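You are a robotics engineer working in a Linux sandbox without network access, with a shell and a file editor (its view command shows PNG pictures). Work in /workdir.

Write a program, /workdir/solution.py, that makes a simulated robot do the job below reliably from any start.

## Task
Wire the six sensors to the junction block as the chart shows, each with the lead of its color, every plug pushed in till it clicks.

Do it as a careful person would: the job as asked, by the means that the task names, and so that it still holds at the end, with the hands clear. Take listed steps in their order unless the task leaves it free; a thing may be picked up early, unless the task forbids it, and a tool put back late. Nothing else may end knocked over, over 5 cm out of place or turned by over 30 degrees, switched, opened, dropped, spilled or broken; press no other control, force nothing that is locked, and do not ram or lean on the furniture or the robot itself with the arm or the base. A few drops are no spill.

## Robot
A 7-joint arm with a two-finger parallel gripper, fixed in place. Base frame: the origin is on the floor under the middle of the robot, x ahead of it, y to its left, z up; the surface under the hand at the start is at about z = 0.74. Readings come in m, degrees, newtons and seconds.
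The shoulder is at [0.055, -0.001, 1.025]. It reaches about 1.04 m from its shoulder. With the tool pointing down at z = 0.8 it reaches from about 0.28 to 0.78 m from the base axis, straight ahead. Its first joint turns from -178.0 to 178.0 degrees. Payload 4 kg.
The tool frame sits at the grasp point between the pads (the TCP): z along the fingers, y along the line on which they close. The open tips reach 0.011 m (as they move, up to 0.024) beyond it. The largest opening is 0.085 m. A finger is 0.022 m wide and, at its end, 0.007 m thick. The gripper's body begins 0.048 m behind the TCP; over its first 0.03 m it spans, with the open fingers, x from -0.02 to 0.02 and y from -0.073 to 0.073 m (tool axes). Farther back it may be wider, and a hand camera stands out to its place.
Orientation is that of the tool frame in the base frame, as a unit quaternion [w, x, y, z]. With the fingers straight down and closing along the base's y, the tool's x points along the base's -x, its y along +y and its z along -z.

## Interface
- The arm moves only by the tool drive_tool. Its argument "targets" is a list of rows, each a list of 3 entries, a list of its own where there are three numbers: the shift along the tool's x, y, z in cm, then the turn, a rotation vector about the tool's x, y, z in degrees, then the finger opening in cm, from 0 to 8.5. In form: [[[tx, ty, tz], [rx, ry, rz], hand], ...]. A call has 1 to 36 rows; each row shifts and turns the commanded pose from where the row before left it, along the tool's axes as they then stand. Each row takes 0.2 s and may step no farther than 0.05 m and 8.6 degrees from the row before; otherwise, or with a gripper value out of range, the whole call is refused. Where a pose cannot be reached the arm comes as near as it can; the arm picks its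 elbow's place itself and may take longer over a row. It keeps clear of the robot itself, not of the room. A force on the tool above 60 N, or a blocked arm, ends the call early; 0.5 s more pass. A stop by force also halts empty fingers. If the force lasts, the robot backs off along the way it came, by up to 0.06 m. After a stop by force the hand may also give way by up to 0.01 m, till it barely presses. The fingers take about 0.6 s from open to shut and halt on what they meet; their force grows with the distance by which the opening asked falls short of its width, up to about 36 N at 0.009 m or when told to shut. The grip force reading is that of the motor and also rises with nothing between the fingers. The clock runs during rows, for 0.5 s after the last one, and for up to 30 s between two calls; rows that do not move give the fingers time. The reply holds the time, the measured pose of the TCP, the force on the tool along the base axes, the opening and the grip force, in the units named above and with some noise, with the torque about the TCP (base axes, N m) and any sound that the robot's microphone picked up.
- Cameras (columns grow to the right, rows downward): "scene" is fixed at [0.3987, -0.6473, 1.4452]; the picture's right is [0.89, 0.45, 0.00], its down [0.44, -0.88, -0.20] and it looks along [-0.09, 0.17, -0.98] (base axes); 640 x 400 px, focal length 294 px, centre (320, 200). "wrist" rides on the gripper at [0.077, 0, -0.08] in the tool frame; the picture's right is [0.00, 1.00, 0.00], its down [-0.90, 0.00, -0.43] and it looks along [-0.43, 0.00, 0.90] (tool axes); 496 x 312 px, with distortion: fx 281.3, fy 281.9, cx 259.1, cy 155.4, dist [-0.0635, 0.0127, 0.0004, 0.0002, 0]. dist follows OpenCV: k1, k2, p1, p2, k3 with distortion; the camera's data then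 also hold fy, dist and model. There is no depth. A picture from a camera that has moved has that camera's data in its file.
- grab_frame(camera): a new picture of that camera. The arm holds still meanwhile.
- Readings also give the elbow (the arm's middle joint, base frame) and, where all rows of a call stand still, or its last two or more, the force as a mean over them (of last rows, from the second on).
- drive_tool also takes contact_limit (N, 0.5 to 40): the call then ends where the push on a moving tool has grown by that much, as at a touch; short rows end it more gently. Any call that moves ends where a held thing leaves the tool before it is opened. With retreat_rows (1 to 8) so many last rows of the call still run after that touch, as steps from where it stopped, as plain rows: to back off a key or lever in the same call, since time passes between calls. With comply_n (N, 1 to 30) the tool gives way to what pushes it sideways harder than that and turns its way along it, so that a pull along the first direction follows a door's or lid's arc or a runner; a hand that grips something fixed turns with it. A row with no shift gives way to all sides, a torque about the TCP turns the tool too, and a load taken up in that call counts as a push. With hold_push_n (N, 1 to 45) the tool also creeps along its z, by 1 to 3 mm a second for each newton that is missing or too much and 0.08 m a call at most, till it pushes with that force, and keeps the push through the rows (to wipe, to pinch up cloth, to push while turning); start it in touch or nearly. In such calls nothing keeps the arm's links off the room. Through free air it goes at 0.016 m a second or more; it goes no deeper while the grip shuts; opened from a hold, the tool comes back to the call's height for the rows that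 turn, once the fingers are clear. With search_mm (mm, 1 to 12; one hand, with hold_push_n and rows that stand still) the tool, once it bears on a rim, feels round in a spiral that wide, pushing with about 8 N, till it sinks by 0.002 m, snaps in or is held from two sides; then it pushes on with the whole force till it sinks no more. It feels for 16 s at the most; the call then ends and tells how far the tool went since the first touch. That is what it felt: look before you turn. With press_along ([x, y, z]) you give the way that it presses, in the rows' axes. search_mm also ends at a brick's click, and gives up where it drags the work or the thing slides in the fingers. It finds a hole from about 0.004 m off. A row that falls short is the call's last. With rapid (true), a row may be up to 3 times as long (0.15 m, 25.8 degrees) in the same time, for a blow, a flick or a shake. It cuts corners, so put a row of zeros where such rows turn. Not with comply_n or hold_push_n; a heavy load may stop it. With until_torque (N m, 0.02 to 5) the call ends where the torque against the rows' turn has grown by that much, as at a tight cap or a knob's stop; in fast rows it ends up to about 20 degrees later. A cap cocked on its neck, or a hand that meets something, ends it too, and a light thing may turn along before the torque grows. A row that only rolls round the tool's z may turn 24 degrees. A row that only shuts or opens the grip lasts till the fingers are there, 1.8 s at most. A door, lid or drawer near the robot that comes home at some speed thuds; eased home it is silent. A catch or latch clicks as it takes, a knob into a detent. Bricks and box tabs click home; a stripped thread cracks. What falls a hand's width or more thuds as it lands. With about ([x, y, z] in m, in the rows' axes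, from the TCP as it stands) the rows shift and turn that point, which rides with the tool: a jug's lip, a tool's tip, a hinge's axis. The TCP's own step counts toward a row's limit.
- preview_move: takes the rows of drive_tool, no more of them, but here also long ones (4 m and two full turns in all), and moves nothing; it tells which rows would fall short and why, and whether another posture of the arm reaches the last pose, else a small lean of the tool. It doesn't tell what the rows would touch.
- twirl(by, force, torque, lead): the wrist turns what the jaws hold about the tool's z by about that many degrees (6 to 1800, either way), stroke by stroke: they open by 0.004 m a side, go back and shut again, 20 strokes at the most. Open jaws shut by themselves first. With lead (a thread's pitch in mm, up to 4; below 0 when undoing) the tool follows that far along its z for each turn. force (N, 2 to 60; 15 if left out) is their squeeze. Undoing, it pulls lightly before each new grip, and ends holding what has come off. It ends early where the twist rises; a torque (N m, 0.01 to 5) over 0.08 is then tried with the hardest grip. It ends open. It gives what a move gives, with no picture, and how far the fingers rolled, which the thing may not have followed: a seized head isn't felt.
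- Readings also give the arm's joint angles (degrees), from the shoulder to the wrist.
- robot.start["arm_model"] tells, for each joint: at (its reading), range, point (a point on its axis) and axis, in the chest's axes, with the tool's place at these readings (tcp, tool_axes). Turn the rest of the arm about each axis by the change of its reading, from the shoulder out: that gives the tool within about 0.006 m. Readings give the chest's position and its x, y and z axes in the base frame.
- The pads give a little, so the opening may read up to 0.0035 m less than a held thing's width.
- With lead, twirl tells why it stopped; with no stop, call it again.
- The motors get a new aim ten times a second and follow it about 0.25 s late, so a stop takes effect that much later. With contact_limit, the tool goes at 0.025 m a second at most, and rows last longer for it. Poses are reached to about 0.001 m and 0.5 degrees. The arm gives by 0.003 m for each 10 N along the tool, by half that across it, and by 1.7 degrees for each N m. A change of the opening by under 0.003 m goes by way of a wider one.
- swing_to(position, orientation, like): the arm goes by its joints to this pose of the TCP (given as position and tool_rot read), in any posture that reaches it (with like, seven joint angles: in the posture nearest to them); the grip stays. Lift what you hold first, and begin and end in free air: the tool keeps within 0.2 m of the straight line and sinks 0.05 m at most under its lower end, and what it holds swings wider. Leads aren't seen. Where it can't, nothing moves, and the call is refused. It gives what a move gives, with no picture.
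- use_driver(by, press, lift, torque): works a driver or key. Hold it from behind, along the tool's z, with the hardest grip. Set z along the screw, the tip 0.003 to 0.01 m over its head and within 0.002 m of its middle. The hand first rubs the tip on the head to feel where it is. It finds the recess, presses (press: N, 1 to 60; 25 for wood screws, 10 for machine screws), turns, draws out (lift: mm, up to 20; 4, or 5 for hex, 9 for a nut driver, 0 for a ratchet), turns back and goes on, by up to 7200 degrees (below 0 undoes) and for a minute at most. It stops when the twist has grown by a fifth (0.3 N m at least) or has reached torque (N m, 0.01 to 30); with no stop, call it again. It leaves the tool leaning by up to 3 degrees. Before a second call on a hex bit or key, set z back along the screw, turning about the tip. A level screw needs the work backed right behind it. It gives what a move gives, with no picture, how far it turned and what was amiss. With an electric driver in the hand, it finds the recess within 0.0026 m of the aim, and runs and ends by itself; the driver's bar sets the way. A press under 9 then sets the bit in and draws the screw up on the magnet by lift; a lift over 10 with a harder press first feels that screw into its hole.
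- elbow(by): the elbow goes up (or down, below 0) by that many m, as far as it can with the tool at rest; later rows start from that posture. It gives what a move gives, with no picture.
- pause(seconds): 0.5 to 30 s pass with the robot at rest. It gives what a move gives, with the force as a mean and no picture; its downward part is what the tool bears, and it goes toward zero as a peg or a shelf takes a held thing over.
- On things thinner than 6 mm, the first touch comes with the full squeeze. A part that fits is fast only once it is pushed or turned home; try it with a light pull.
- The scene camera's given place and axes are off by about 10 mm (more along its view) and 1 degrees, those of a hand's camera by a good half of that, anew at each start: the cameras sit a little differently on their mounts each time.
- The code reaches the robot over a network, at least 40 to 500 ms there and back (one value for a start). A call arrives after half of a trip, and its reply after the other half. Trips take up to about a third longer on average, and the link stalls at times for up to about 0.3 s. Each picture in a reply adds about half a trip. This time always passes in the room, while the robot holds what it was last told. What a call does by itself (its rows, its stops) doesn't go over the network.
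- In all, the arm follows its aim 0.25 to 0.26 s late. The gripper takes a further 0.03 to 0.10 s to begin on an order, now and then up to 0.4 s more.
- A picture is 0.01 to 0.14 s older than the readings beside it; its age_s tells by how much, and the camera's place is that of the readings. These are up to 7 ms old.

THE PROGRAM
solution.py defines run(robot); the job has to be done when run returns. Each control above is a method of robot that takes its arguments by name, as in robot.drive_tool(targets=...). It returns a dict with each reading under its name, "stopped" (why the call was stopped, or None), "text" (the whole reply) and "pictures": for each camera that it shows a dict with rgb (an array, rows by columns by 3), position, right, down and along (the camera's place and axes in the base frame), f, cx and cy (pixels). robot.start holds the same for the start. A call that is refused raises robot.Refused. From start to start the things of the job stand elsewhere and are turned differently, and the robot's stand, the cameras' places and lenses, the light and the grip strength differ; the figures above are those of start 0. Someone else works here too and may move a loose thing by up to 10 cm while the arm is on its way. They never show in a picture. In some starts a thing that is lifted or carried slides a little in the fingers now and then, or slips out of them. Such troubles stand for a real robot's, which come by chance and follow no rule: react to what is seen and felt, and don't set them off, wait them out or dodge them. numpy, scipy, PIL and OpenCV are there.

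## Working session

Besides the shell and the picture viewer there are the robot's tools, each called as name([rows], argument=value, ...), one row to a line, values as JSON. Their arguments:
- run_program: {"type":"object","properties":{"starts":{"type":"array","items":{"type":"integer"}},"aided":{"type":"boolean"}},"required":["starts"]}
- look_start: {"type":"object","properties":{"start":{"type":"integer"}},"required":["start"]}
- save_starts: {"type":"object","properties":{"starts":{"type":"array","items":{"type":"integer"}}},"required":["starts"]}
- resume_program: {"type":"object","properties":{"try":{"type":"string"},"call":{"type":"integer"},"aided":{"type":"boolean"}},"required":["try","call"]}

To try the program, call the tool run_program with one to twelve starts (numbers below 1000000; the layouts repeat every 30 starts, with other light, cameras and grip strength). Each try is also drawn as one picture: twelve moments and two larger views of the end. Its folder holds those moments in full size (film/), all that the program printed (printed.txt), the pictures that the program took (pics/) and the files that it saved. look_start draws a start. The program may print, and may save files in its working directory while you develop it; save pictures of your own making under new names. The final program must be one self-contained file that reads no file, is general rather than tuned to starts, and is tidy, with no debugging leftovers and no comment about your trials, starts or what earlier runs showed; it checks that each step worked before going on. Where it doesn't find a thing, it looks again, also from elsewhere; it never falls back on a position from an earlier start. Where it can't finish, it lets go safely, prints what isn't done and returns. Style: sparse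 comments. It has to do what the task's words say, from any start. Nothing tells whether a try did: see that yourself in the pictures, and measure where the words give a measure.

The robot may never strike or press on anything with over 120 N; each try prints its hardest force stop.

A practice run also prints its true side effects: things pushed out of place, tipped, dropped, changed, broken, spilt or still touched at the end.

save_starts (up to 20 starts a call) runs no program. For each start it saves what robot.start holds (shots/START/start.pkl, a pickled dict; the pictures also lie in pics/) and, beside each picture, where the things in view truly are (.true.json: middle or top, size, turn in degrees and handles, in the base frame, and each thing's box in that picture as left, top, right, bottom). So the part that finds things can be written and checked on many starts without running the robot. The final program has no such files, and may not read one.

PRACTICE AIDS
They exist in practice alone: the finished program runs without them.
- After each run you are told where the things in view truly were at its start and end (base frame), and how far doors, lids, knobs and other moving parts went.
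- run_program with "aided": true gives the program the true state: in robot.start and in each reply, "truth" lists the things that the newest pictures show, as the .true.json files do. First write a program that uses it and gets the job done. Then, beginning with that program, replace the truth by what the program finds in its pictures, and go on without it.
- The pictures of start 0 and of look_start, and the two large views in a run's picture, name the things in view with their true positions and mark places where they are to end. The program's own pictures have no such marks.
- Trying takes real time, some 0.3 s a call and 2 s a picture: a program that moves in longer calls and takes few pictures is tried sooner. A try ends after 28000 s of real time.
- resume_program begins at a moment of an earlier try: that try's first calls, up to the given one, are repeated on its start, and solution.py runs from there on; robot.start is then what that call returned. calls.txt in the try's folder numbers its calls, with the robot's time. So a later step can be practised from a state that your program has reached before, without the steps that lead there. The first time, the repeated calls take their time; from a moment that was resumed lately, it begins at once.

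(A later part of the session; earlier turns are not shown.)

```bash
cd /workdir; cat dev/p8_job.py
```

```text
# --------------------------------------------------------------------- job

TRIES = 9          # for each lead
SPAN = 0.37        # how far apart a lead's plugs may be put
HANGING = 0.53     # the height at which a lead hangs free
HANG_BACK = 0.05   # how far it hangs behind the fingers
STATIONS = {-1: [(-0.4, 0.15), (-0.4, -0.05)], 0: [(0, -0.03)], 1: [(0.4, -0.05), (0.4, 0.15)]}
EVERYWHERE = [*STATIONS[-1], *STATIONS[0], *STATIONS[1]]


class Job(Hand):
    def __init__(self, robot):
        super().__init__(robot)
        self.wiring = {}
        self.failures = dict.fromkeys(COLOURS, 0)

    # ---- getting to know the bench

    def find_rail(self):
        best = (0.0, None)
        for z, side in product((1.24, 1.3), (0, -40, 40, -75, 75)):
            if self.arm.swing(0.46 * heading(rad(side)) + z * UP, tool_axes(rad(side), rad(25))):
                best = max(best, rail_in(self.look([])), key=lambda found: found[0])
            if best[0] > 0.62:
                break
        if best[0] < 0.5:
            raise Trouble("the sensors and the block are not in sight")
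        return best[1]

    def view_chart(self, attempt=0):
        """Finds where the chart stands, and gives its lines if they can be read."""
        bench = self.bench
        u, distance = ((0, 0.45), (0.08, 0.38), (-0.08, 0.38), (0, 0.55))[attempt % 4]
        view = self.look_at(bench.place(u, 0.2, 0.13), distance, bench.yaw, (60, 50, 70), [])
        chart = view and chart_in(view, bench.origin, bench.yaw)
        if chart:
            bench.chart = chart
            return read_chart(view, chart)
        return None

    def measure_rows(self, attempt):
        rows, views = list(self.bench.rows.values()), []
        for k, row in enumerate(rows):
            view = self.look_at(row.centre, 0.24 + 0.02 * attempt, row.yaw)
            if view:
                views.append(view)
                yaws, lifts = row.yaw + rad(np.arange(-6, 7, 1.5)), np.linspace(-0.024, 0.024, 5)
                score, found = match_tops(view, [(row.kind, 0)], row.centre, yaws, lifts, (0.36, 0.2), 0.002)
                rows[k] = found[0] if score > 0.6 else row
        for k, side in ((1, 1), (0, 1), (0, -1), (1, -1)):
            point = rows[k].sockets.mean(0)
            views.append(self.look_at(point, 0.2 + 0.01 * attempt, bearing(point) + side * rad(152 - 8 * attempt), (-15, -5, -25)))
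        return survey([view for view in views if view], rows)

    def prepare(self):
        self.rise(TABLE_Z + 0.42)
        for attempt in range(3):
            self.bench = None
            self.bench = Bench(self.find_rail(), None)
            self.view_chart(attempt)
            measured = self.measure_rows(attempt)
            self.rise(TABLE_Z + 0.42)
            if measured:
                break
        else:
            raise Trouble("the sockets could not be measured")
        self.bench, self.mount = Bench(measured[0], self.bench.chart), measured[1]
        for attempt in range(8):
            self.wiring = self.view_chart(attempt) or {}
            if self.wiring:
                return
        raise Trouble("the chart could not be read")

    def unfinished(self):
        return [colour for colour in self.wiring if len(self.bench.ends_done(colour)) < 2]

    def scan(self, places, distance=0.42):
        views = [self.look_at(self.bench.place(u, v), distance) for u, v in places]
        self.bench.record([view for view in views if view], self.unfinished())

    def side_of(self, point):
        return 1 if self.bench.local(point)[0] > 0 else -1

    # ---- planning

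    def socket(self, colour, kind):
        row = self.bench.rows[kind]
        return row.sockets[self.wiring[colour][kind == BLOCK]], row.inward

    def row_for(self, plug):
        """The row that still lacks this lead, or the nearer one."""
        done = self.bench.ends_done(plug.colour)
        return BLOCK if (SENSORS in done if done else self.side_of(plug.centre) > 0) else SENSORS

    def anchor(self, colour):
        """Where the cable leaves the lead's seated plug, if it has one."""
        done = self.bench.ends_done(colour)
        return self.bench.seated[colour, done[0]].at([-0.03, 0, 0]) if done else None

    def before(self, held, kind, gap, height=0.0):
        """The tool pose with the held plug's tip this far before its socket."""
        socket, inward = self.socket(held.colour, kind)
        return tool_for(held, socket - (PLUG_TIP + gap) * inward + height * UP, inward)

    def fits(self, held, kind):
        home, hover = self.before(held, kind, SEATED - PLUG_TIP), self.before(held, kind, 0.03, 0.07)
        return held.axis[0] > 0.7 and self.room([home], 0.024)[0] > 0.002 and self.reaches(*home) and self.reaches(*hover)

    def plan(self, plug, styles=STYLES):
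        """The cheapest grasp of a plug, or None."""
        solids = self.obstacles() + [other.solid() for other in self.bench.loose
                                     if other.colour != plug.colour or np.linalg.norm(other.centre - plug.centre) > 0.015]
        best = None
        for style in styles:
            if best and style[0] >= best.cost:
                break
            grasp = Grasp(plug, style, TABLE_Z + (CABLE + 0.0005 if plug.crowded else 0.0015))
            room = self.room(grasp.sweep(), grasp.opening, solids).min()
            if room > 0.001 and self.reaches(grasp.p, grasp.R) and self.reaches(grasp.above, grasp.R):
                grasp.direct = self.fits(in_hand(plug, grasp.p, grasp.R), self.row_for(plug))
                grasp.cost += 200 * max(0.0, 0.006 - room) + 2.5 * (not grasp.direct)
                if not best or grasp.cost < best.cost:
                    best = grasp
        return best

    def landing(self, colour, side):
        """Where the lead's free end can best come down, and how cramped it is there."""
        points, clutter = self.bench.spots(colour)
        socket, _ = self.socket(colour, BLOCK if side > 0 else SENSORS)
        u, v, _ = self.bench.local(points).T
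        allowed = (side * u > abs(self.bench.local(socket)[0]) + 0.12) & (v < 0.07) & (np.linalg.norm(points - socket, axis=1) < SPAN)
        cost = clutter + 0.3 * np.hypot(side * u - 0.4, v + 0.04) + 10 * ~allowed
        return points[cost.argmin()], cost.min()

    def choose(self, colours):
        """The grasp that promises least trouble, or None."""
        options = []
        for colour in colours:
            covered = self.bench.covered_by(colour, [other for other in self.unfinished() if other != colour])
            plugs = [plug for plug in self.bench.loose if plug.colour == colour]
            landings = {side: self.landing(colour, side)[1] for side in {self.side_of(plug.centre) for plug in plugs}}
            for plug in plugs:
                grasp = self.plan(plug)
                if grasp:
                    cost = grasp.cost + 1.5 * plug.crowded + 4 * plug.covered + 1.5 * min(covered, 3) + 1.5 * self.failures[colour]
                    options.append((cost + 15 * landings[self.side_of(plug.centre)], grasp))
        return min(options, key=lambda option: option[0])[1] if options else None

    # ---- moving leads

    def hang_and_lay(self, spot, lean):
        """Lifts the held lead clear and brings its free end down on the spot."""
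        arm, bench = self.arm, self.bench
        R = tool_axes(bench.yaw, lean + rad(45))
        top = arm.position + (TABLE_Z + HANGING - arm.position[2]) * UP, tool_axes(bearing(arm.position), lean + rad(45))
        over = spot + HANG_BACK * bench.inward
        self.carry([(arm.position + 0.1 * UP, arm.axes), top])
        self.carry([(over + HANGING * UP, R)], guard=None, step=0.012)
        self.carry([(over + 0.36 * UP, R)], guard=None, step=0.012)

    def cross_over(self, anchor):
        """Brings the held end of a half-wired lead above its other end."""
        arm, bench = self.arm, self.bench
        u, v, _ = bench.local(arm.position)
        R = tool_axes(bench.yaw, np.arcsin(np.clip(arm.axes[2, 0], 0, 0.6)))
        first = bench.local(anchor)[0]
        self.carry([(arm.position + 0.06 * UP, arm.axes),
                    (bench.place(0.75 * u + 0.25 * first, -0.1 if v < 0.03 else 0.6 * v, 0.18), arm.axes),
                    (bench.place(first, -0.1, 0.22), R)])

    def set_down(self, origin):
        """Lays the held plug on a clear spot within the lead's reach of origin, for a better grasp."""
        points, clutter = self.bench.spots(self.held.colour)
        reach = np.linalg.norm((points - origin)[:, :2], axis=1)
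        cost = clutter + 0.1 * np.linalg.norm(points - self.arm.position, axis=1) + np.maximum(0.18 - reach, 0) + 10 * (reach > SPAN - 0.03)
        for k in np.argsort(cost)[:120:3]:
            away = bearing(points[k] - origin)
            for yaw in sorted(bearing(points[k]) + rad(np.array([0, 45, -45, 90, -90])), key=lambda yaw: abs(wrap(yaw - away))):
                p, R = tool_for(self.held, points[k] + (PLUG_HALF + 0.001) * UP, heading(yaw))
                if self.free(p, R) and self.reaches(p + 0.1 * UP, R):
                    self.carry([(p + 0.16 * UP, R), (p + 0.02 * UP, R)])
                    self.arm.shift(p - self.arm.position, step=0.004, contact_limit=4)
                    self.release()
                    return points[k]
        raise Trouble("no place to lay the plug")

    def drag(self, colour):
        """Takes a lead by its cable and draws it into the open."""
        bench, anchor = self.bench, self.anchor(colour)
        pieces = bench.pieces(colour)
        cells = np.vstack(pieces) if pieces else np.zeros((0, 2), int)
        points = bench.cells[tuple(cells.T)]
        others = cv2.GaussianBlur(sum(ramp(bench.layers[other], 0.3, 0.7) for other in COLOURS if other != colour), (0, 0), 9)
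        start = bench.place(0, -0.1) if anchor is None else anchor
        reach = np.linalg.norm(points - start, axis=1)
        cost = 3 * others[tuple(cells.T)] - np.minimum(reach, 0.3) * (anchor is not None)
        cost += np.random.default_rng(self.failures[colour]).uniform(0, 0.1, len(cost))
        self.arm.opening = ASTRIDE
        for k in np.argsort(cost)[:1500:10]:
            around = points[np.linalg.norm(points - points[k], axis=1) < 0.018]
            middle = around.mean(0)
            spread, axes = np.linalg.eigh(np.cov((around - middle)[:, :2].T))
            beside = bench.read(bench.layers["table"], middle + 0.014 * np.outer((-1, 1), [*axes[:, 0], 0]))
            if np.sqrt(spread[0]) > 0.0025 or np.sqrt(spread[1]) < 0.008 or beside.min() < 0.5:
                continue
            outward = axes[:, 1] * np.sign(axes[:, 1] @ middle[:2])
            for tilt in rad(np.array([0, 15, 30])):
                R = tool_axes(bearing(outward), tilt)
                p = np.array([*middle[:2], TABLE_Z + 0.001 + 0.011 * np.sin(tilt)]) - FINGER_TIP * R[:, 2]
                if self.free(p, R, 0.004) and self.free(p - 0.07 * R[:, 2], R, 0.004):
                    self.close_on(p, R, -R[:, 2], (0.001, 0.009))
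                    return self.draw_out(colour, anchor)
        raise Trouble("the lead offers no hold")

    def draw_out(self, colour, anchor):
        """Carries the gripped cable to a clear spot, or as far from where it lay as its seated end allows."""
        arm, bench = self.arm, self.bench
        start = arm.position + FINGER_TIP * arm.axes[:, 2]
        if anchor is None:
            points, clutter = bench.spots(colour)
            spot = points[np.argmin(clutter - 0.6 * np.minimum(np.linalg.norm(points - start, axis=1), 0.25))]
            over = (start + spot) / 2 + 0.3 * UP
        else:
            tether = np.linalg.norm(start - anchor)
            ways = [heading(bench.yaw + rad(angle)) for angle in range(-120, 121, 10)]
            ends = [anchor * [1, 1, 0] + TABLE_Z * UP + 0.9 * tether * way for way in ways]
            ends = [end for end in ends if bench.read(bench.layers["table"], end[None])[0] > 0.5] or [start]
            spot = max(ends, key=lambda end: min(np.linalg.norm(end - start), 0.25) + min(bench.local(end)[1], 0.02))
            over = 0.6 * anchor + 0.2 * (start + spot) + 0.7 * tether * UP
        R = tool_axes(bearing(spot))
        p = next(spot + h * UP for h in np.arange(0.035, 0.5, 0.01) if self.room([(spot + h * UP, R)], ASTRIDE)[0] > 0.01)
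        self.carry([(arm.position + 0.04 * UP, arm.axes), (over + FINGER_TIP * UP, arm.axes), (p + 0.05 * UP, R), (p, R)])
        self.release()

    # ---- plugging in

    def push_home(self, kind):
        """Pushes the held plug in; tells whether it went all the way and holds against a light pull."""
        arm = self.arm
        inward = self.bench.rows[kind].inward
        home, _ = self.before(self.held, kind, SEATED - PLUG_TIP)
        along = (arm.axes.T @ inward).tolist()
        arm.sounds.clear()
        arm.drive([], rest=3, hold_push_n=20, search_mm=6, press_along=along)
        if not arm.sounds and (home - arm.position) @ inward < 0.008:
            arm.drive([], rest=8, hold_push_n=30, press_along=along)
        arm.drive([], rest=2)
        pushed = arm.position
        if not self.holds() or (not arm.sounds and (home - pushed) @ inward > 0.002):
            return False
        arm.shift(-0.01 * inward, step=0.0007, contact_limit=5 + max(0.0, -arm.force @ inward))
        return (pushed - arm.position) @ inward < 0.003

    def plug_in(self, kind):
        arm, colour = self.arm, self.held.colour
        socket, inward = self.socket(colour, kind)
        for _ in range(3):
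            self.refit_held()
            if not self.fits(self.held, kind):
                break
            self.carry([self.before(self.held, kind, 0.02, 0.035), self.before(self.held, kind, 0.008)])
            arm.settle(*self.before(self.held, kind, 0.004))
            if self.push_home(kind):
                self.bench.seated[colour, kind] = Plug(colour, socket - SEATED * inward, inward)
                return self.release()
            arm.shift(-0.025 * inward, step=0.003, contact_limit=20)
            self.carry([self.before(self.held, kind, 0.03, 0.07)])
        raise Trouble("the plug did not go in")

    def wire(self, grasp):
        """Takes a plug and seats it, or lays it where it can be taken better."""
        bench, colour = self.bench, grasp.plug.colour
        side, kind, anchor = self.side_of(grasp.plug.centre), self.row_for(grasp.plug), self.anchor(colour)
        if bench.chart.solid().distance(grasp.p) < 0.2:
            self.view_chart()
        bench.loose.remove(grasp.plug)
        plug = self.sight(grasp)
        grasp = self.plan(plug, [grasp.style]) or self.plan(plug)
        if not grasp:
            raise Trouble("the plug is hemmed in")
        bench.loose = [other for other in bench.loose if other.colour != colour]
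        self.take(grasp)
        if anchor is None:
            origin = self.landing(colour, side)[0]
            self.hang_and_lay(origin, grasp.style[2])
        elif grasp.direct:
            self.cross_over(anchor)
        else:
            origin = anchor
            self.carry([(self.arm.position + 0.08 * UP, self.arm.axes)])
        if grasp.direct:
            hover = self.before(self.held, kind, 0.03, 0.07)
            self.carry([self.before(self.held, kind, 0.05, 0.13), hover], guard=anchor is not None and 10)
            self.plug_in(kind)
            self.scan(STATIONS[side] if anchor is not None else [bench.local(origin)[:2]])
        else:
            spot = self.set_down(origin)
            self.scan([bench.local(spot)[:2], *STATIONS[side]])

    def let_go(self):
        """Leaves whatever is held on the table and lifts the hand."""
        arm = self.arm
        if self.holds():
            anchor = self.anchor(self.held.colour)
            try:
                self.rise(TABLE_Z + 0.1)
                self.set_down(arm.position if anchor is None else anchor)
            except Trouble:
                arm.shift((TABLE_Z + 0.03 - arm.position[2]) * UP, step=0.005, contact_limit=5)
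        if arm.opening == 0:
            self.release()
        self.rise(TABLE_Z + 0.2)

    def search(self, colour):
        """Looks again, closer and wherever the lead shows, till a plug of it can be grasped."""
        bench = self.bench
        self.scan(EVERYWHERE)
        places = [*product((-0.5, -0.3, -0.1, 0.1, 0.3, 0.5), (-0.12, 0.1)), *product((-0.5, -0.3, 0.3, 0.5), (0.3,))]
        shown = [bench.local(bench.cells[tuple(piece.T)])[:, :2] for piece in bench.pieces(colour)]
        for place in places:
            grasp = self.choose([colour])
            if grasp:
                return grasp
            if not shown or np.linalg.norm(np.vstack(shown) - place, axis=1).min() < 0.15:
                self.scan([place], 0.3)
        return self.choose([colour])

    def advance(self):
        """Does the next step; tells whether any was left."""
        colours = [colour for colour in self.unfinished() if self.failures[colour] < TRIES]
        if not colours:
            return False
        begun = [colour for colour in colours if self.bench.ends_done(colour) and self.failures[colour] < TRIES / 2]
        grasp = self.choose(begun or colours)
        colour = grasp.plug.colour if grasp else min(begun or colours, key=self.failures.get)
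        try:
            grasp = grasp or self.search(colour)
            if grasp:
                self.failures[colour] += 0 if grasp.direct else 0.5
                self.wire(grasp)
            else:
                self.drag(colour)
                raise Trouble("the lead had to be moved")
        except Trouble:
            self.failures[colour] += 1
            self.let_go()
            self.scan(EVERYWHERE)
        return True

    # ---- checking

    def doubtful(self):
        """The seated plugs that don't look it from either of two views."""
        bench, doubts = self.bench, []
        for kind, row in bench.rows.items():
            plugs = {key: plug for key, plug in bench.seated.items() if key[1] == kind}
            for distance, skew in ((0.22, 0), (0.27, 0.5)):
                view = plugs and self.look_at(row.sockets.mean(0) - SEATED * row.inward, distance, row.yaw + skew, solids=bench.fixtures())
                for key, plug in list(plugs.items()) if view else []:
                    seen = fit_plug(plug, [view], dict(along=0.002, aside=0.001, yaw=0.03))
                    if seen.body > 0.55 and np.linalg.norm(seen.centre - plug.centre) < 0.002:
                        del plugs[key]
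            doubts += plugs
        return doubts

    def reseat(self, colour, kind):
        """Takes hold of a plug at its socket and pushes it in again."""
        plug = self.bench.seated.pop((colour, kind))
        try:
            self.take(Grasp(plug.moved(along=-0.003), STYLES[0], TABLE_Z))
            self.held = self.held.moved(along=0.003)
            if self.push_home(kind):
                self.bench.seated[colour, kind] = plug
                self.release()
        except Trouble:
            pass
        self.let_go()

    def work(self):
        self.prepare()
        for _ in range(3):
            self.scan(EVERYWHERE)
            while self.advance():
                pass
            for colour, kind in self.doubtful():
                self.reseat(colour, kind)
            if all(self.failures[colour] >= TRIES for colour in self.unfinished()):
                break


def run(robot):
    job = Job(robot)
    try:
        job.work()
    except (Trouble, robot.Refused) as trouble:
        print("Stopped:", trouble)
    job.let_go()
    job.rise()
    left = job.unfinished() if job.wiring else COLOURS
    print("Not wired: the " + ", ".join(left) + " lead" if left else "All six sensors are wired.")
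```

```bash
cd /workdir; cat dev/p2_view.py dev/p3_rail.py
```

```text
# ------------------------------------------------------------------ camera

CAMERA_IN_TOOL = np.array([0.077, 0.0, -0.08])
CAMERA_LEAN = rad(25.45)
CAMERA_AXES = turn([0, -CAMERA_LEAN, 0]) @ turn([0, 0, np.pi / 2])


class View:
    """A picture of the hand camera with its pose, set right by the mount's error."""

    def __init__(self, picture, tcp, mount, opening):
        self.rgb = np.asarray(picture["rgb"])
        self.opening = opening
        u, _, vt = np.linalg.svd(np.column_stack([picture["right"], picture["down"], picture["along"]]))
        self.given_axes = u @ vt
        self.tcp, self.tool = np.array(tcp, float), self.given_axes @ CAMERA_AXES.T
        self.focal = np.array([picture["f"], picture.get("fy", picture["f"])])
        self.centre = np.array([picture["cx"], picture["cy"]])
        self.dist = np.array(picture.get("dist", np.zeros(5)), float)
        self.correct(mount)

    def correct(self, mount):
        self.position = self.tcp + self.tool @ (CAMERA_IN_TOOL + mount[:3])
        self.axes = self.given_axes @ turn(mount[3:6])

    def project(self, points):
        q = (np.asarray(points) - self.position) @ self.axes
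        depth = np.maximum(q[..., 2], 1e-3)
        x, y = np.clip(q[..., 0] / depth, -1.6, 1.6), np.clip(q[..., 1] / depth, -1.6, 1.6)
        k1, k2, p1, p2, k3 = self.dist
        r2 = x * x + y * y
        gain = 1 + r2 * (k1 + r2 * (k2 + r2 * k3))
        u = x * gain + 2 * p1 * x * y + p2 * (r2 + 2 * x * x)
        v = y * gain + p1 * (r2 + 2 * y * y) + 2 * p2 * x * y
        return np.stack([u, v], -1) * self.focal + self.centre

    def rays(self, pixels):
        K = np.array([[self.focal[0], 0, self.centre[0]], [0, self.focal[1], self.centre[1]], [0, 0, 1]])
        pixels = np.asarray(pixels, float)
        xy = cv2.undistortPoints(pixels.reshape(-1, 1, 2), K, self.dist).reshape(pixels.shape)
        return np.concatenate([xy, np.ones(xy.shape[:-1] + (1,))], -1) @ self.axes.T

    def on_level(self, pixels, z):
        rays = self.rays(pixels)
        return self.position + rays * (z - self.position[2]) / rays[..., 2:]

    def sample(self, image, points, border=0):
        uv = self.project(points).astype(np.float32)
        return cv2.remap(image, uv[..., 0], uv[..., 1], cv2.INTER_LINEAR, borderValue=(border,) * 3)

    def unhidden(self):
        """1 where the picture shows the room and not the fingers."""
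        mask = np.ones(self.rgb.shape[:2], np.float32)
        for side, sections in product((-1, 1), (slice(0, 3), slice(2, 5))):
            self.blank(mask, self.tcp + finger(self.opening, side)[sections].reshape(-1, 3) @ self.tool.T)
        return cv2.erode(mask, np.ones((7, 7)))

    def sort_colours(self, solids=()):
        """Maps each tint, leaving out the fingers and the known things that look like it."""
        unhidden = self.unhidden()
        self.clear = {name: unhidden.copy() for name in (*COLOURS, "black", "table")}
        for solid in solids:
            mask = np.ones_like(unhidden)
            self.blank(mask, solid.corners)
            for name in (*solid.looks, "table"):
                self.clear[name] *= cv2.erode(mask, np.ones((3, 3)))
        maps = tints(self.rgb, table_colour(self.rgb[self.clear["table"] > 0] if self.clear["table"].any() else self.rgb[0]))
        self.maps = {name: image * self.clear[name] for name, image in maps.items()}

    def shows(self, points):
        return self.sample(self.clear["table"], np.reshape(points, (1, -1, 3))).min() > 0.99

    def blank(self, mask, corners):
        """Clears a convex thing's outline in the mask."""
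        steps = np.linspace(0, 1, 7)[:, None, None, None]
        points = (corners[:, None] * steps + corners[None] * (1 - steps)).reshape(-1, 3)
        points = points[(points - self.position) @ self.axes[:, 2] > 0.01]
        if len(points) > 2:
            cv2.fillConvexPoly(mask, cv2.convexHull(np.round(self.project(points)).astype(np.int32)), 0)


def grid(centre, across, along, size, step):
    """Points of a plane: columns go along `across`, rows along `along`."""
    a, b = ((np.arange(2 * n + 1) - n) * step for n in np.round(np.array(size) / step / 2).astype(int))
    return centre + a[None, :, None] * across + b[:, None, None] * along


def pose_to_see(point, yaw, tilt, distance, above=rad(8)):
    """The tool pose that has the point a little above the middle of the picture."""
    R = tool_axes(yaw, tilt)
    lean = CAMERA_LEAN - above
    return point - R @ (CAMERA_IN_TOOL + distance * np.array([-np.sin(lean), 0, np.cos(lean)])), R


def peak(score):
    """Column, row (to a fraction, from the middle) and height of the highest point."""
    i, j = np.unravel_index(np.argmax(score), score.shape)
    place = []
    for line, k in ((score[i], j), (score[:, j], i)):
        shift = 0.0
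        if 0 < k < len(line) - 1:
            shift = 0.5 * (line[k + 1] - line[k - 1]) / max(2 * line[k] - line[k - 1] - line[k + 1], 1e-9)
        place.append(k + shift - (len(line) - 1) / 2)
    return place[0], place[1], float(score[i, j])


def correlate(channels, seen, patterns, mask, least=0.6):
    """Normalised correlation of a pattern with the seen part of a picture, at every place."""
    def total(image, kernel):
        return cv2.filter2D(image.astype(np.float32), -1, kernel.astype(np.float32), borderType=cv2.BORDER_CONSTANT)

    count = np.maximum(total(seen, mask), 1.0)
    both = spread = contrast = 0
    for image, pattern in zip(channels, patterns):
        a, b = total(image * seen, mask), total(seen, pattern * mask)
        both = both + total(image * seen, pattern * mask) - a * b / count
        spread = spread + total(image * image * seen, mask) - a * a / count
        contrast = contrast + total(seen, pattern * pattern * mask) - b * b / count
    score = both / np.sqrt((np.maximum(spread, 0) + 1e-3 * count) * np.maximum(contrast, 1e-3))
    share = count / mask.sum()
    return np.where(share > least, score * share ** 0.25, -1.0)


# ----------------------------------------------------------------- colours

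HUES = {"red": (-25, 11, 0.77), "orange": (11, 36, 1.1), "yellow": (36, 75, 1.0),
        "green": (100, 175, 0.58), "blue": (195, 255, 0.84)}   # from, to (degrees), usual chroma
COLOURS = (*HUES, "white")


def ramp(x, low, high):
    return np.clip((x - low) / (high - low), 0, 1)


def tints(rgb, grey):
    """For each colour, black and bare table, how much each pixel looks like it beside the given grey."""
    image = rgb.astype(np.float32) / grey.astype(np.float32)
    top, bottom = image.max(2), image.min(2)
    hue = (cv2.cvtColor(image / 8, cv2.COLOR_RGB2HSV)[..., 0] + 60) % 360 - 60
    saturation = (top - bottom) / np.maximum(top, 0.5)
    vivid = ramp(saturation, 0.15, 0.4)
    maps = {name: vivid * ramp(top - bottom, 0.15 * chroma, 0.7 * chroma) * ramp(hue, low - 3, low + 3) * ramp(hue, high + 3, high - 3)
            for name, (low, high, chroma) in HUES.items()}
    plain = np.where((vivid > 0.3) | (top < 0.6), 1.0, bottom)
    around = cv2.medianBlur(np.clip(100 * plain, 80, 255).astype(np.uint8), 61) / np.float32(100)
    maps["white"] = ramp(bottom / around, 1.05, 1.35) * (1 - vivid)
    maps["black"] = ramp(top / np.minimum(around, 1), 0.75, 0.25)
    maps["table"] = ramp(saturation, 0.2, 0.1) * ramp(top, 0.4, 0.55) * (1 - maps["white"])
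    return maps


def table_colour(pixels):
    """The usual shade among the light and weakly coloured pixels."""
    pixels = pixels.astype(np.float32)
    top, bottom = pixels.max(1), pixels.min(1)
    plain = pixels[(bottom > 0.62 * top) & (top > 0.5 * np.percentile(top, 75))]
    return np.maximum(np.median(plain if len(plain) else pixels, 0), 1)


# -------------------------------------------------------- sensors and block

TABLE_Z = 0.74
LABEL_HEIGHT = 0.072
LABEL_SIZE = (0.024, 0.018)
PITCH = 0.04
SOCKET_FROM_LABEL = (0.016, 0.032)   # in front, below
SENSORS, BLOCK = "S", "X"
RAIL = ((SENSORS, -0.15), (BLOCK, 0.15))


class Row:
    """Six sockets side by side; yaw is the way a plug goes in."""

    def __init__(self, kind, centre, yaw):
        self.kind = kind
        self.set(np.array([*centre, yaw, PITCH, *SOCKET_FROM_LABEL]))

    def set(self, values):
        self.values = values
        self.centre, self.yaw = values[:3], values[3]
        self.inward = heading(self.yaw)
        self.along = np.cross(self.inward, UP)
        self.labels = self.centre + np.outer(np.arange(6) - 2.5, self.along) * values[4]
        self.sockets = self.labels - values[5] * self.inward - values[6] * UP

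    def solids(self):
        foot = np.array([*self.sockets.mean(0)[:2], TABLE_Z])
        if self.kind == SENSORS:
            half, depth, rail, looks = 0.114, 0.053, 0.146, ("yellow", "orange", "red", "white", "black")
        else:
            half, depth, rail, looks = 0.124, 0.046, 0.142, ("white", "black")
        return [Solid(box(foot, self.along, self.inward, (-half, half), (0, depth), (0, LABEL_HEIGHT + 0.001)), looks),
                Solid(box(foot, self.along, self.inward, (-rail, rail), (0.004, 0.046), (0, 0.009)), ("white", "black"))]


def white_and_yellow(rgb):
    image = rgb.astype(np.float32) / 255
    return image.min(2), np.maximum(np.minimum(image[..., 0], image[..., 1]) - image[..., 2], 0)


def top_pattern(rows, step):
    """Whiteness, yellowness and outline of the tops of rows (kind, place along the rail)."""
    fine = 3
    length = 2 * max(abs(place) for _, place in rows) + 0.26
    x, y, _ = np.moveaxis(grid(np.zeros(3), np.eye(3)[0], np.eye(3)[1], (length, 0.08), step), -1, 0)
    white, yellow, mask = np.zeros((3,) + x.shape)
    for dx, dy in (np.mgrid[:fine, :fine].reshape(2, -1).T - (fine - 1) / 2) * step / fine:
        for kind, place in rows:
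            along, back = x + dx - place, y + dy
            side = abs(along % PITCH - PITCH / 2)
            label = (side < LABEL_SIZE[0] / 2) & (abs(back) < LABEL_SIZE[1] / 2) & (abs(along) < 3 * PITCH)
            text = (side < 0.007) & (abs(back) < 0.006)
            if kind == SENSORS:
                top = (side < 0.0135) & (back > -0.016) & (back < 0.035) & (abs(along) < 3 * PITCH)
                yellow += 0.6 * (top & ~label & (np.hypot(side, back - 0.023) > 0.0065))
            else:
                top = (abs(along) < 0.122) & (back > -0.015) & (back < 0.027)
            white += 0.2 * top + label * np.where(text, 0.35, 0.7)
            mask += top
    return (white / fine ** 2, yellow / fine ** 2), (mask > 0.7 * fine ** 2).astype(np.float32)


def match_tops(view, rows, centre, yaws, lifts, size, step):
    """How well the rows fit the picture at best, and the rows in that place."""
    patterns, mask = top_pattern(rows, step)
    channels, unhidden = white_and_yellow(view.rgb), view.unhidden()
    best = (-1.0, None)
    for yaw, lift in product(yaws, lifts):
        inward = heading(yaw)
        along = np.cross(inward, UP)
        points = grid(centre + lift * UP, along, inward, size, step)
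        seen = (view.sample(unhidden, points) > 0.99).astype(np.float32)
        a, b, score = peak(correlate([view.sample(c, points) for c in channels], seen, patterns, mask, 0.7))
        if score > best[0]:
            middle = centre + lift * UP + step * (a * along + b * inward)
            best = (score, [Row(kind, middle + place * along, yaw) for kind, place in rows])
    return best


def rail_in(view):
    centre = view.on_level(view.centre, TABLE_Z + LABEL_HEIGHT)
    yaws = bearing(centre) + rad(np.arange(-51, 52, 3))
    return match_tops(view, RAIL, centre, yaws, (-0.013, 0, 0.013), (1.0, 0.8), 0.004)


def spot(view, centre, across, along, pattern, reach, step=0.0004):
    """The pixel of a flat mark that lies near centre, or None."""
    if not view.sample(view.unhidden(), grid(centre, across, along, (0.028, 0.022), 0.002)).min() > 0.99:
        return None
    x, y, _ = np.moveaxis(grid(np.zeros(3), np.eye(3)[0], np.eye(3)[1], (0.03, 0.026), step), -1, 0)
    shape, mask = pattern(x, y)
    shape = cv2.GaussianBlur(shape.astype(np.float32), (0, 0), 0.0005 / step)
    image = view.sample(white_and_yellow(view.rgb)[0], grid(centre, across, along, np.array([0.03, 0.026]) + 2 * reach, step))
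    a, b, score = peak(np.nan_to_num(cv2.matchTemplate(image, shape, cv2.TM_CCOEFF_NORMED, mask=mask.astype(np.float32))))
    if score < 0.6 or max(abs(a), abs(b)) * step > reach - step:
        return None
    return view.project(centre + step * (a * across + b * along))


def label_pattern(x, y):
    outside = np.maximum(abs(x) - LABEL_SIZE[0] / 2, abs(y) - LABEL_SIZE[1] / 2)
    return np.clip(0.5 - outside / 0.0004, 0, 1), abs(outside) < 0.0016


def ring_pattern(x, y):
    outside = abs(np.hypot(x, y) - 0.0084) - 0.0014
    return np.clip(0.5 - outside / 0.0004, 0, 1), (np.hypot(x, y) > 0.0058) & (np.hypot(x, y) < 0.0122)


def marks_in(view, row, rings, reach):
    """The pixels of a row's labels and socket rings, as (number, is a ring, pixel)."""
    marks = []
    for k in range(6):
        if np.linalg.norm(row.labels[k] - view.position) < 0.42:
            marks.append((k, False, spot(view, row.labels[k], row.along, row.inward, label_pattern, reach)))
        sight = row.sockets[k] - view.position
        if rings and sight @ row.inward > 1.6 * (sight @ sight):
            marks.append((k, True, spot(view, row.sockets[k], row.along, UP, ring_pattern, reach)))
    return [mark for mark in marks if mark[2] is not None]


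def survey(views, rough):
    """Both rows and the camera mount's error as the views show them, or None."""
    rows = [Row(row.kind, [*row.centre[:2], TABLE_Z + LABEL_HEIGHT], row.yaw) for row in rough]
    start = np.concatenate([np.zeros(6)] + [row.values for row in rows])
    leeway = np.array([0.01] * 3 + [0.015] * 3 + [1, 1, 0.002, 1, 0.0002, 0.001, 0.001] * 2)

    def apply(x):
        for view in views:
            view.correct(x[:6])
        for row, values in zip(rows, x[6:].reshape(2, -1)):
            row.set(values)

    def misses(x, marks):
        apply(x)
        seen = [view.project((row.sockets if ring else row.labels)[k]) - uv for view, row, k, ring, uv in marks]
        return np.concatenate(seen + [0.2 * (x - start) / leeway])

    x = start
    for reach in (0.007, 0.005, 0.002):
        apply(x)
        marks = []
        for view, row in product(views, rows):
            near = row
            if x is start:
                yaws, lifts = row.yaw + rad(np.arange(-4, 5, 2)), np.linspace(-0.024, 0.024, 9)
                score, found = match_tops(view, [(row.kind, 0)], row.centre, yaws, lifts, (0.34, 0.2), 0.002)
                if score < 0.65:
                    continue
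                near = found[0]
            marks += [(view, row, *mark) for mark in marks_in(view, near, x is not start, reach)]
        if len(marks) < 16:
            return None
        for loss, scale in (("soft_l1", 2.0), ("cauchy", 0.5)):
            x = least_squares(misses, x, args=(marks,), loss=loss, f_scale=scale, x_scale=0.001).x
    errors = np.hypot(*misses(x, marks)[:2 * len(marks)].reshape(-1, 2).T)
    good = [mark for mark, error in zip(marks, errors) if error < 1.0]
    if np.median(errors) > 0.5 or any(len({id(mark[0]) for mark in good if mark[1] is row}) < 3 for row in rows):
        return None
    return rows, x[:6]
```

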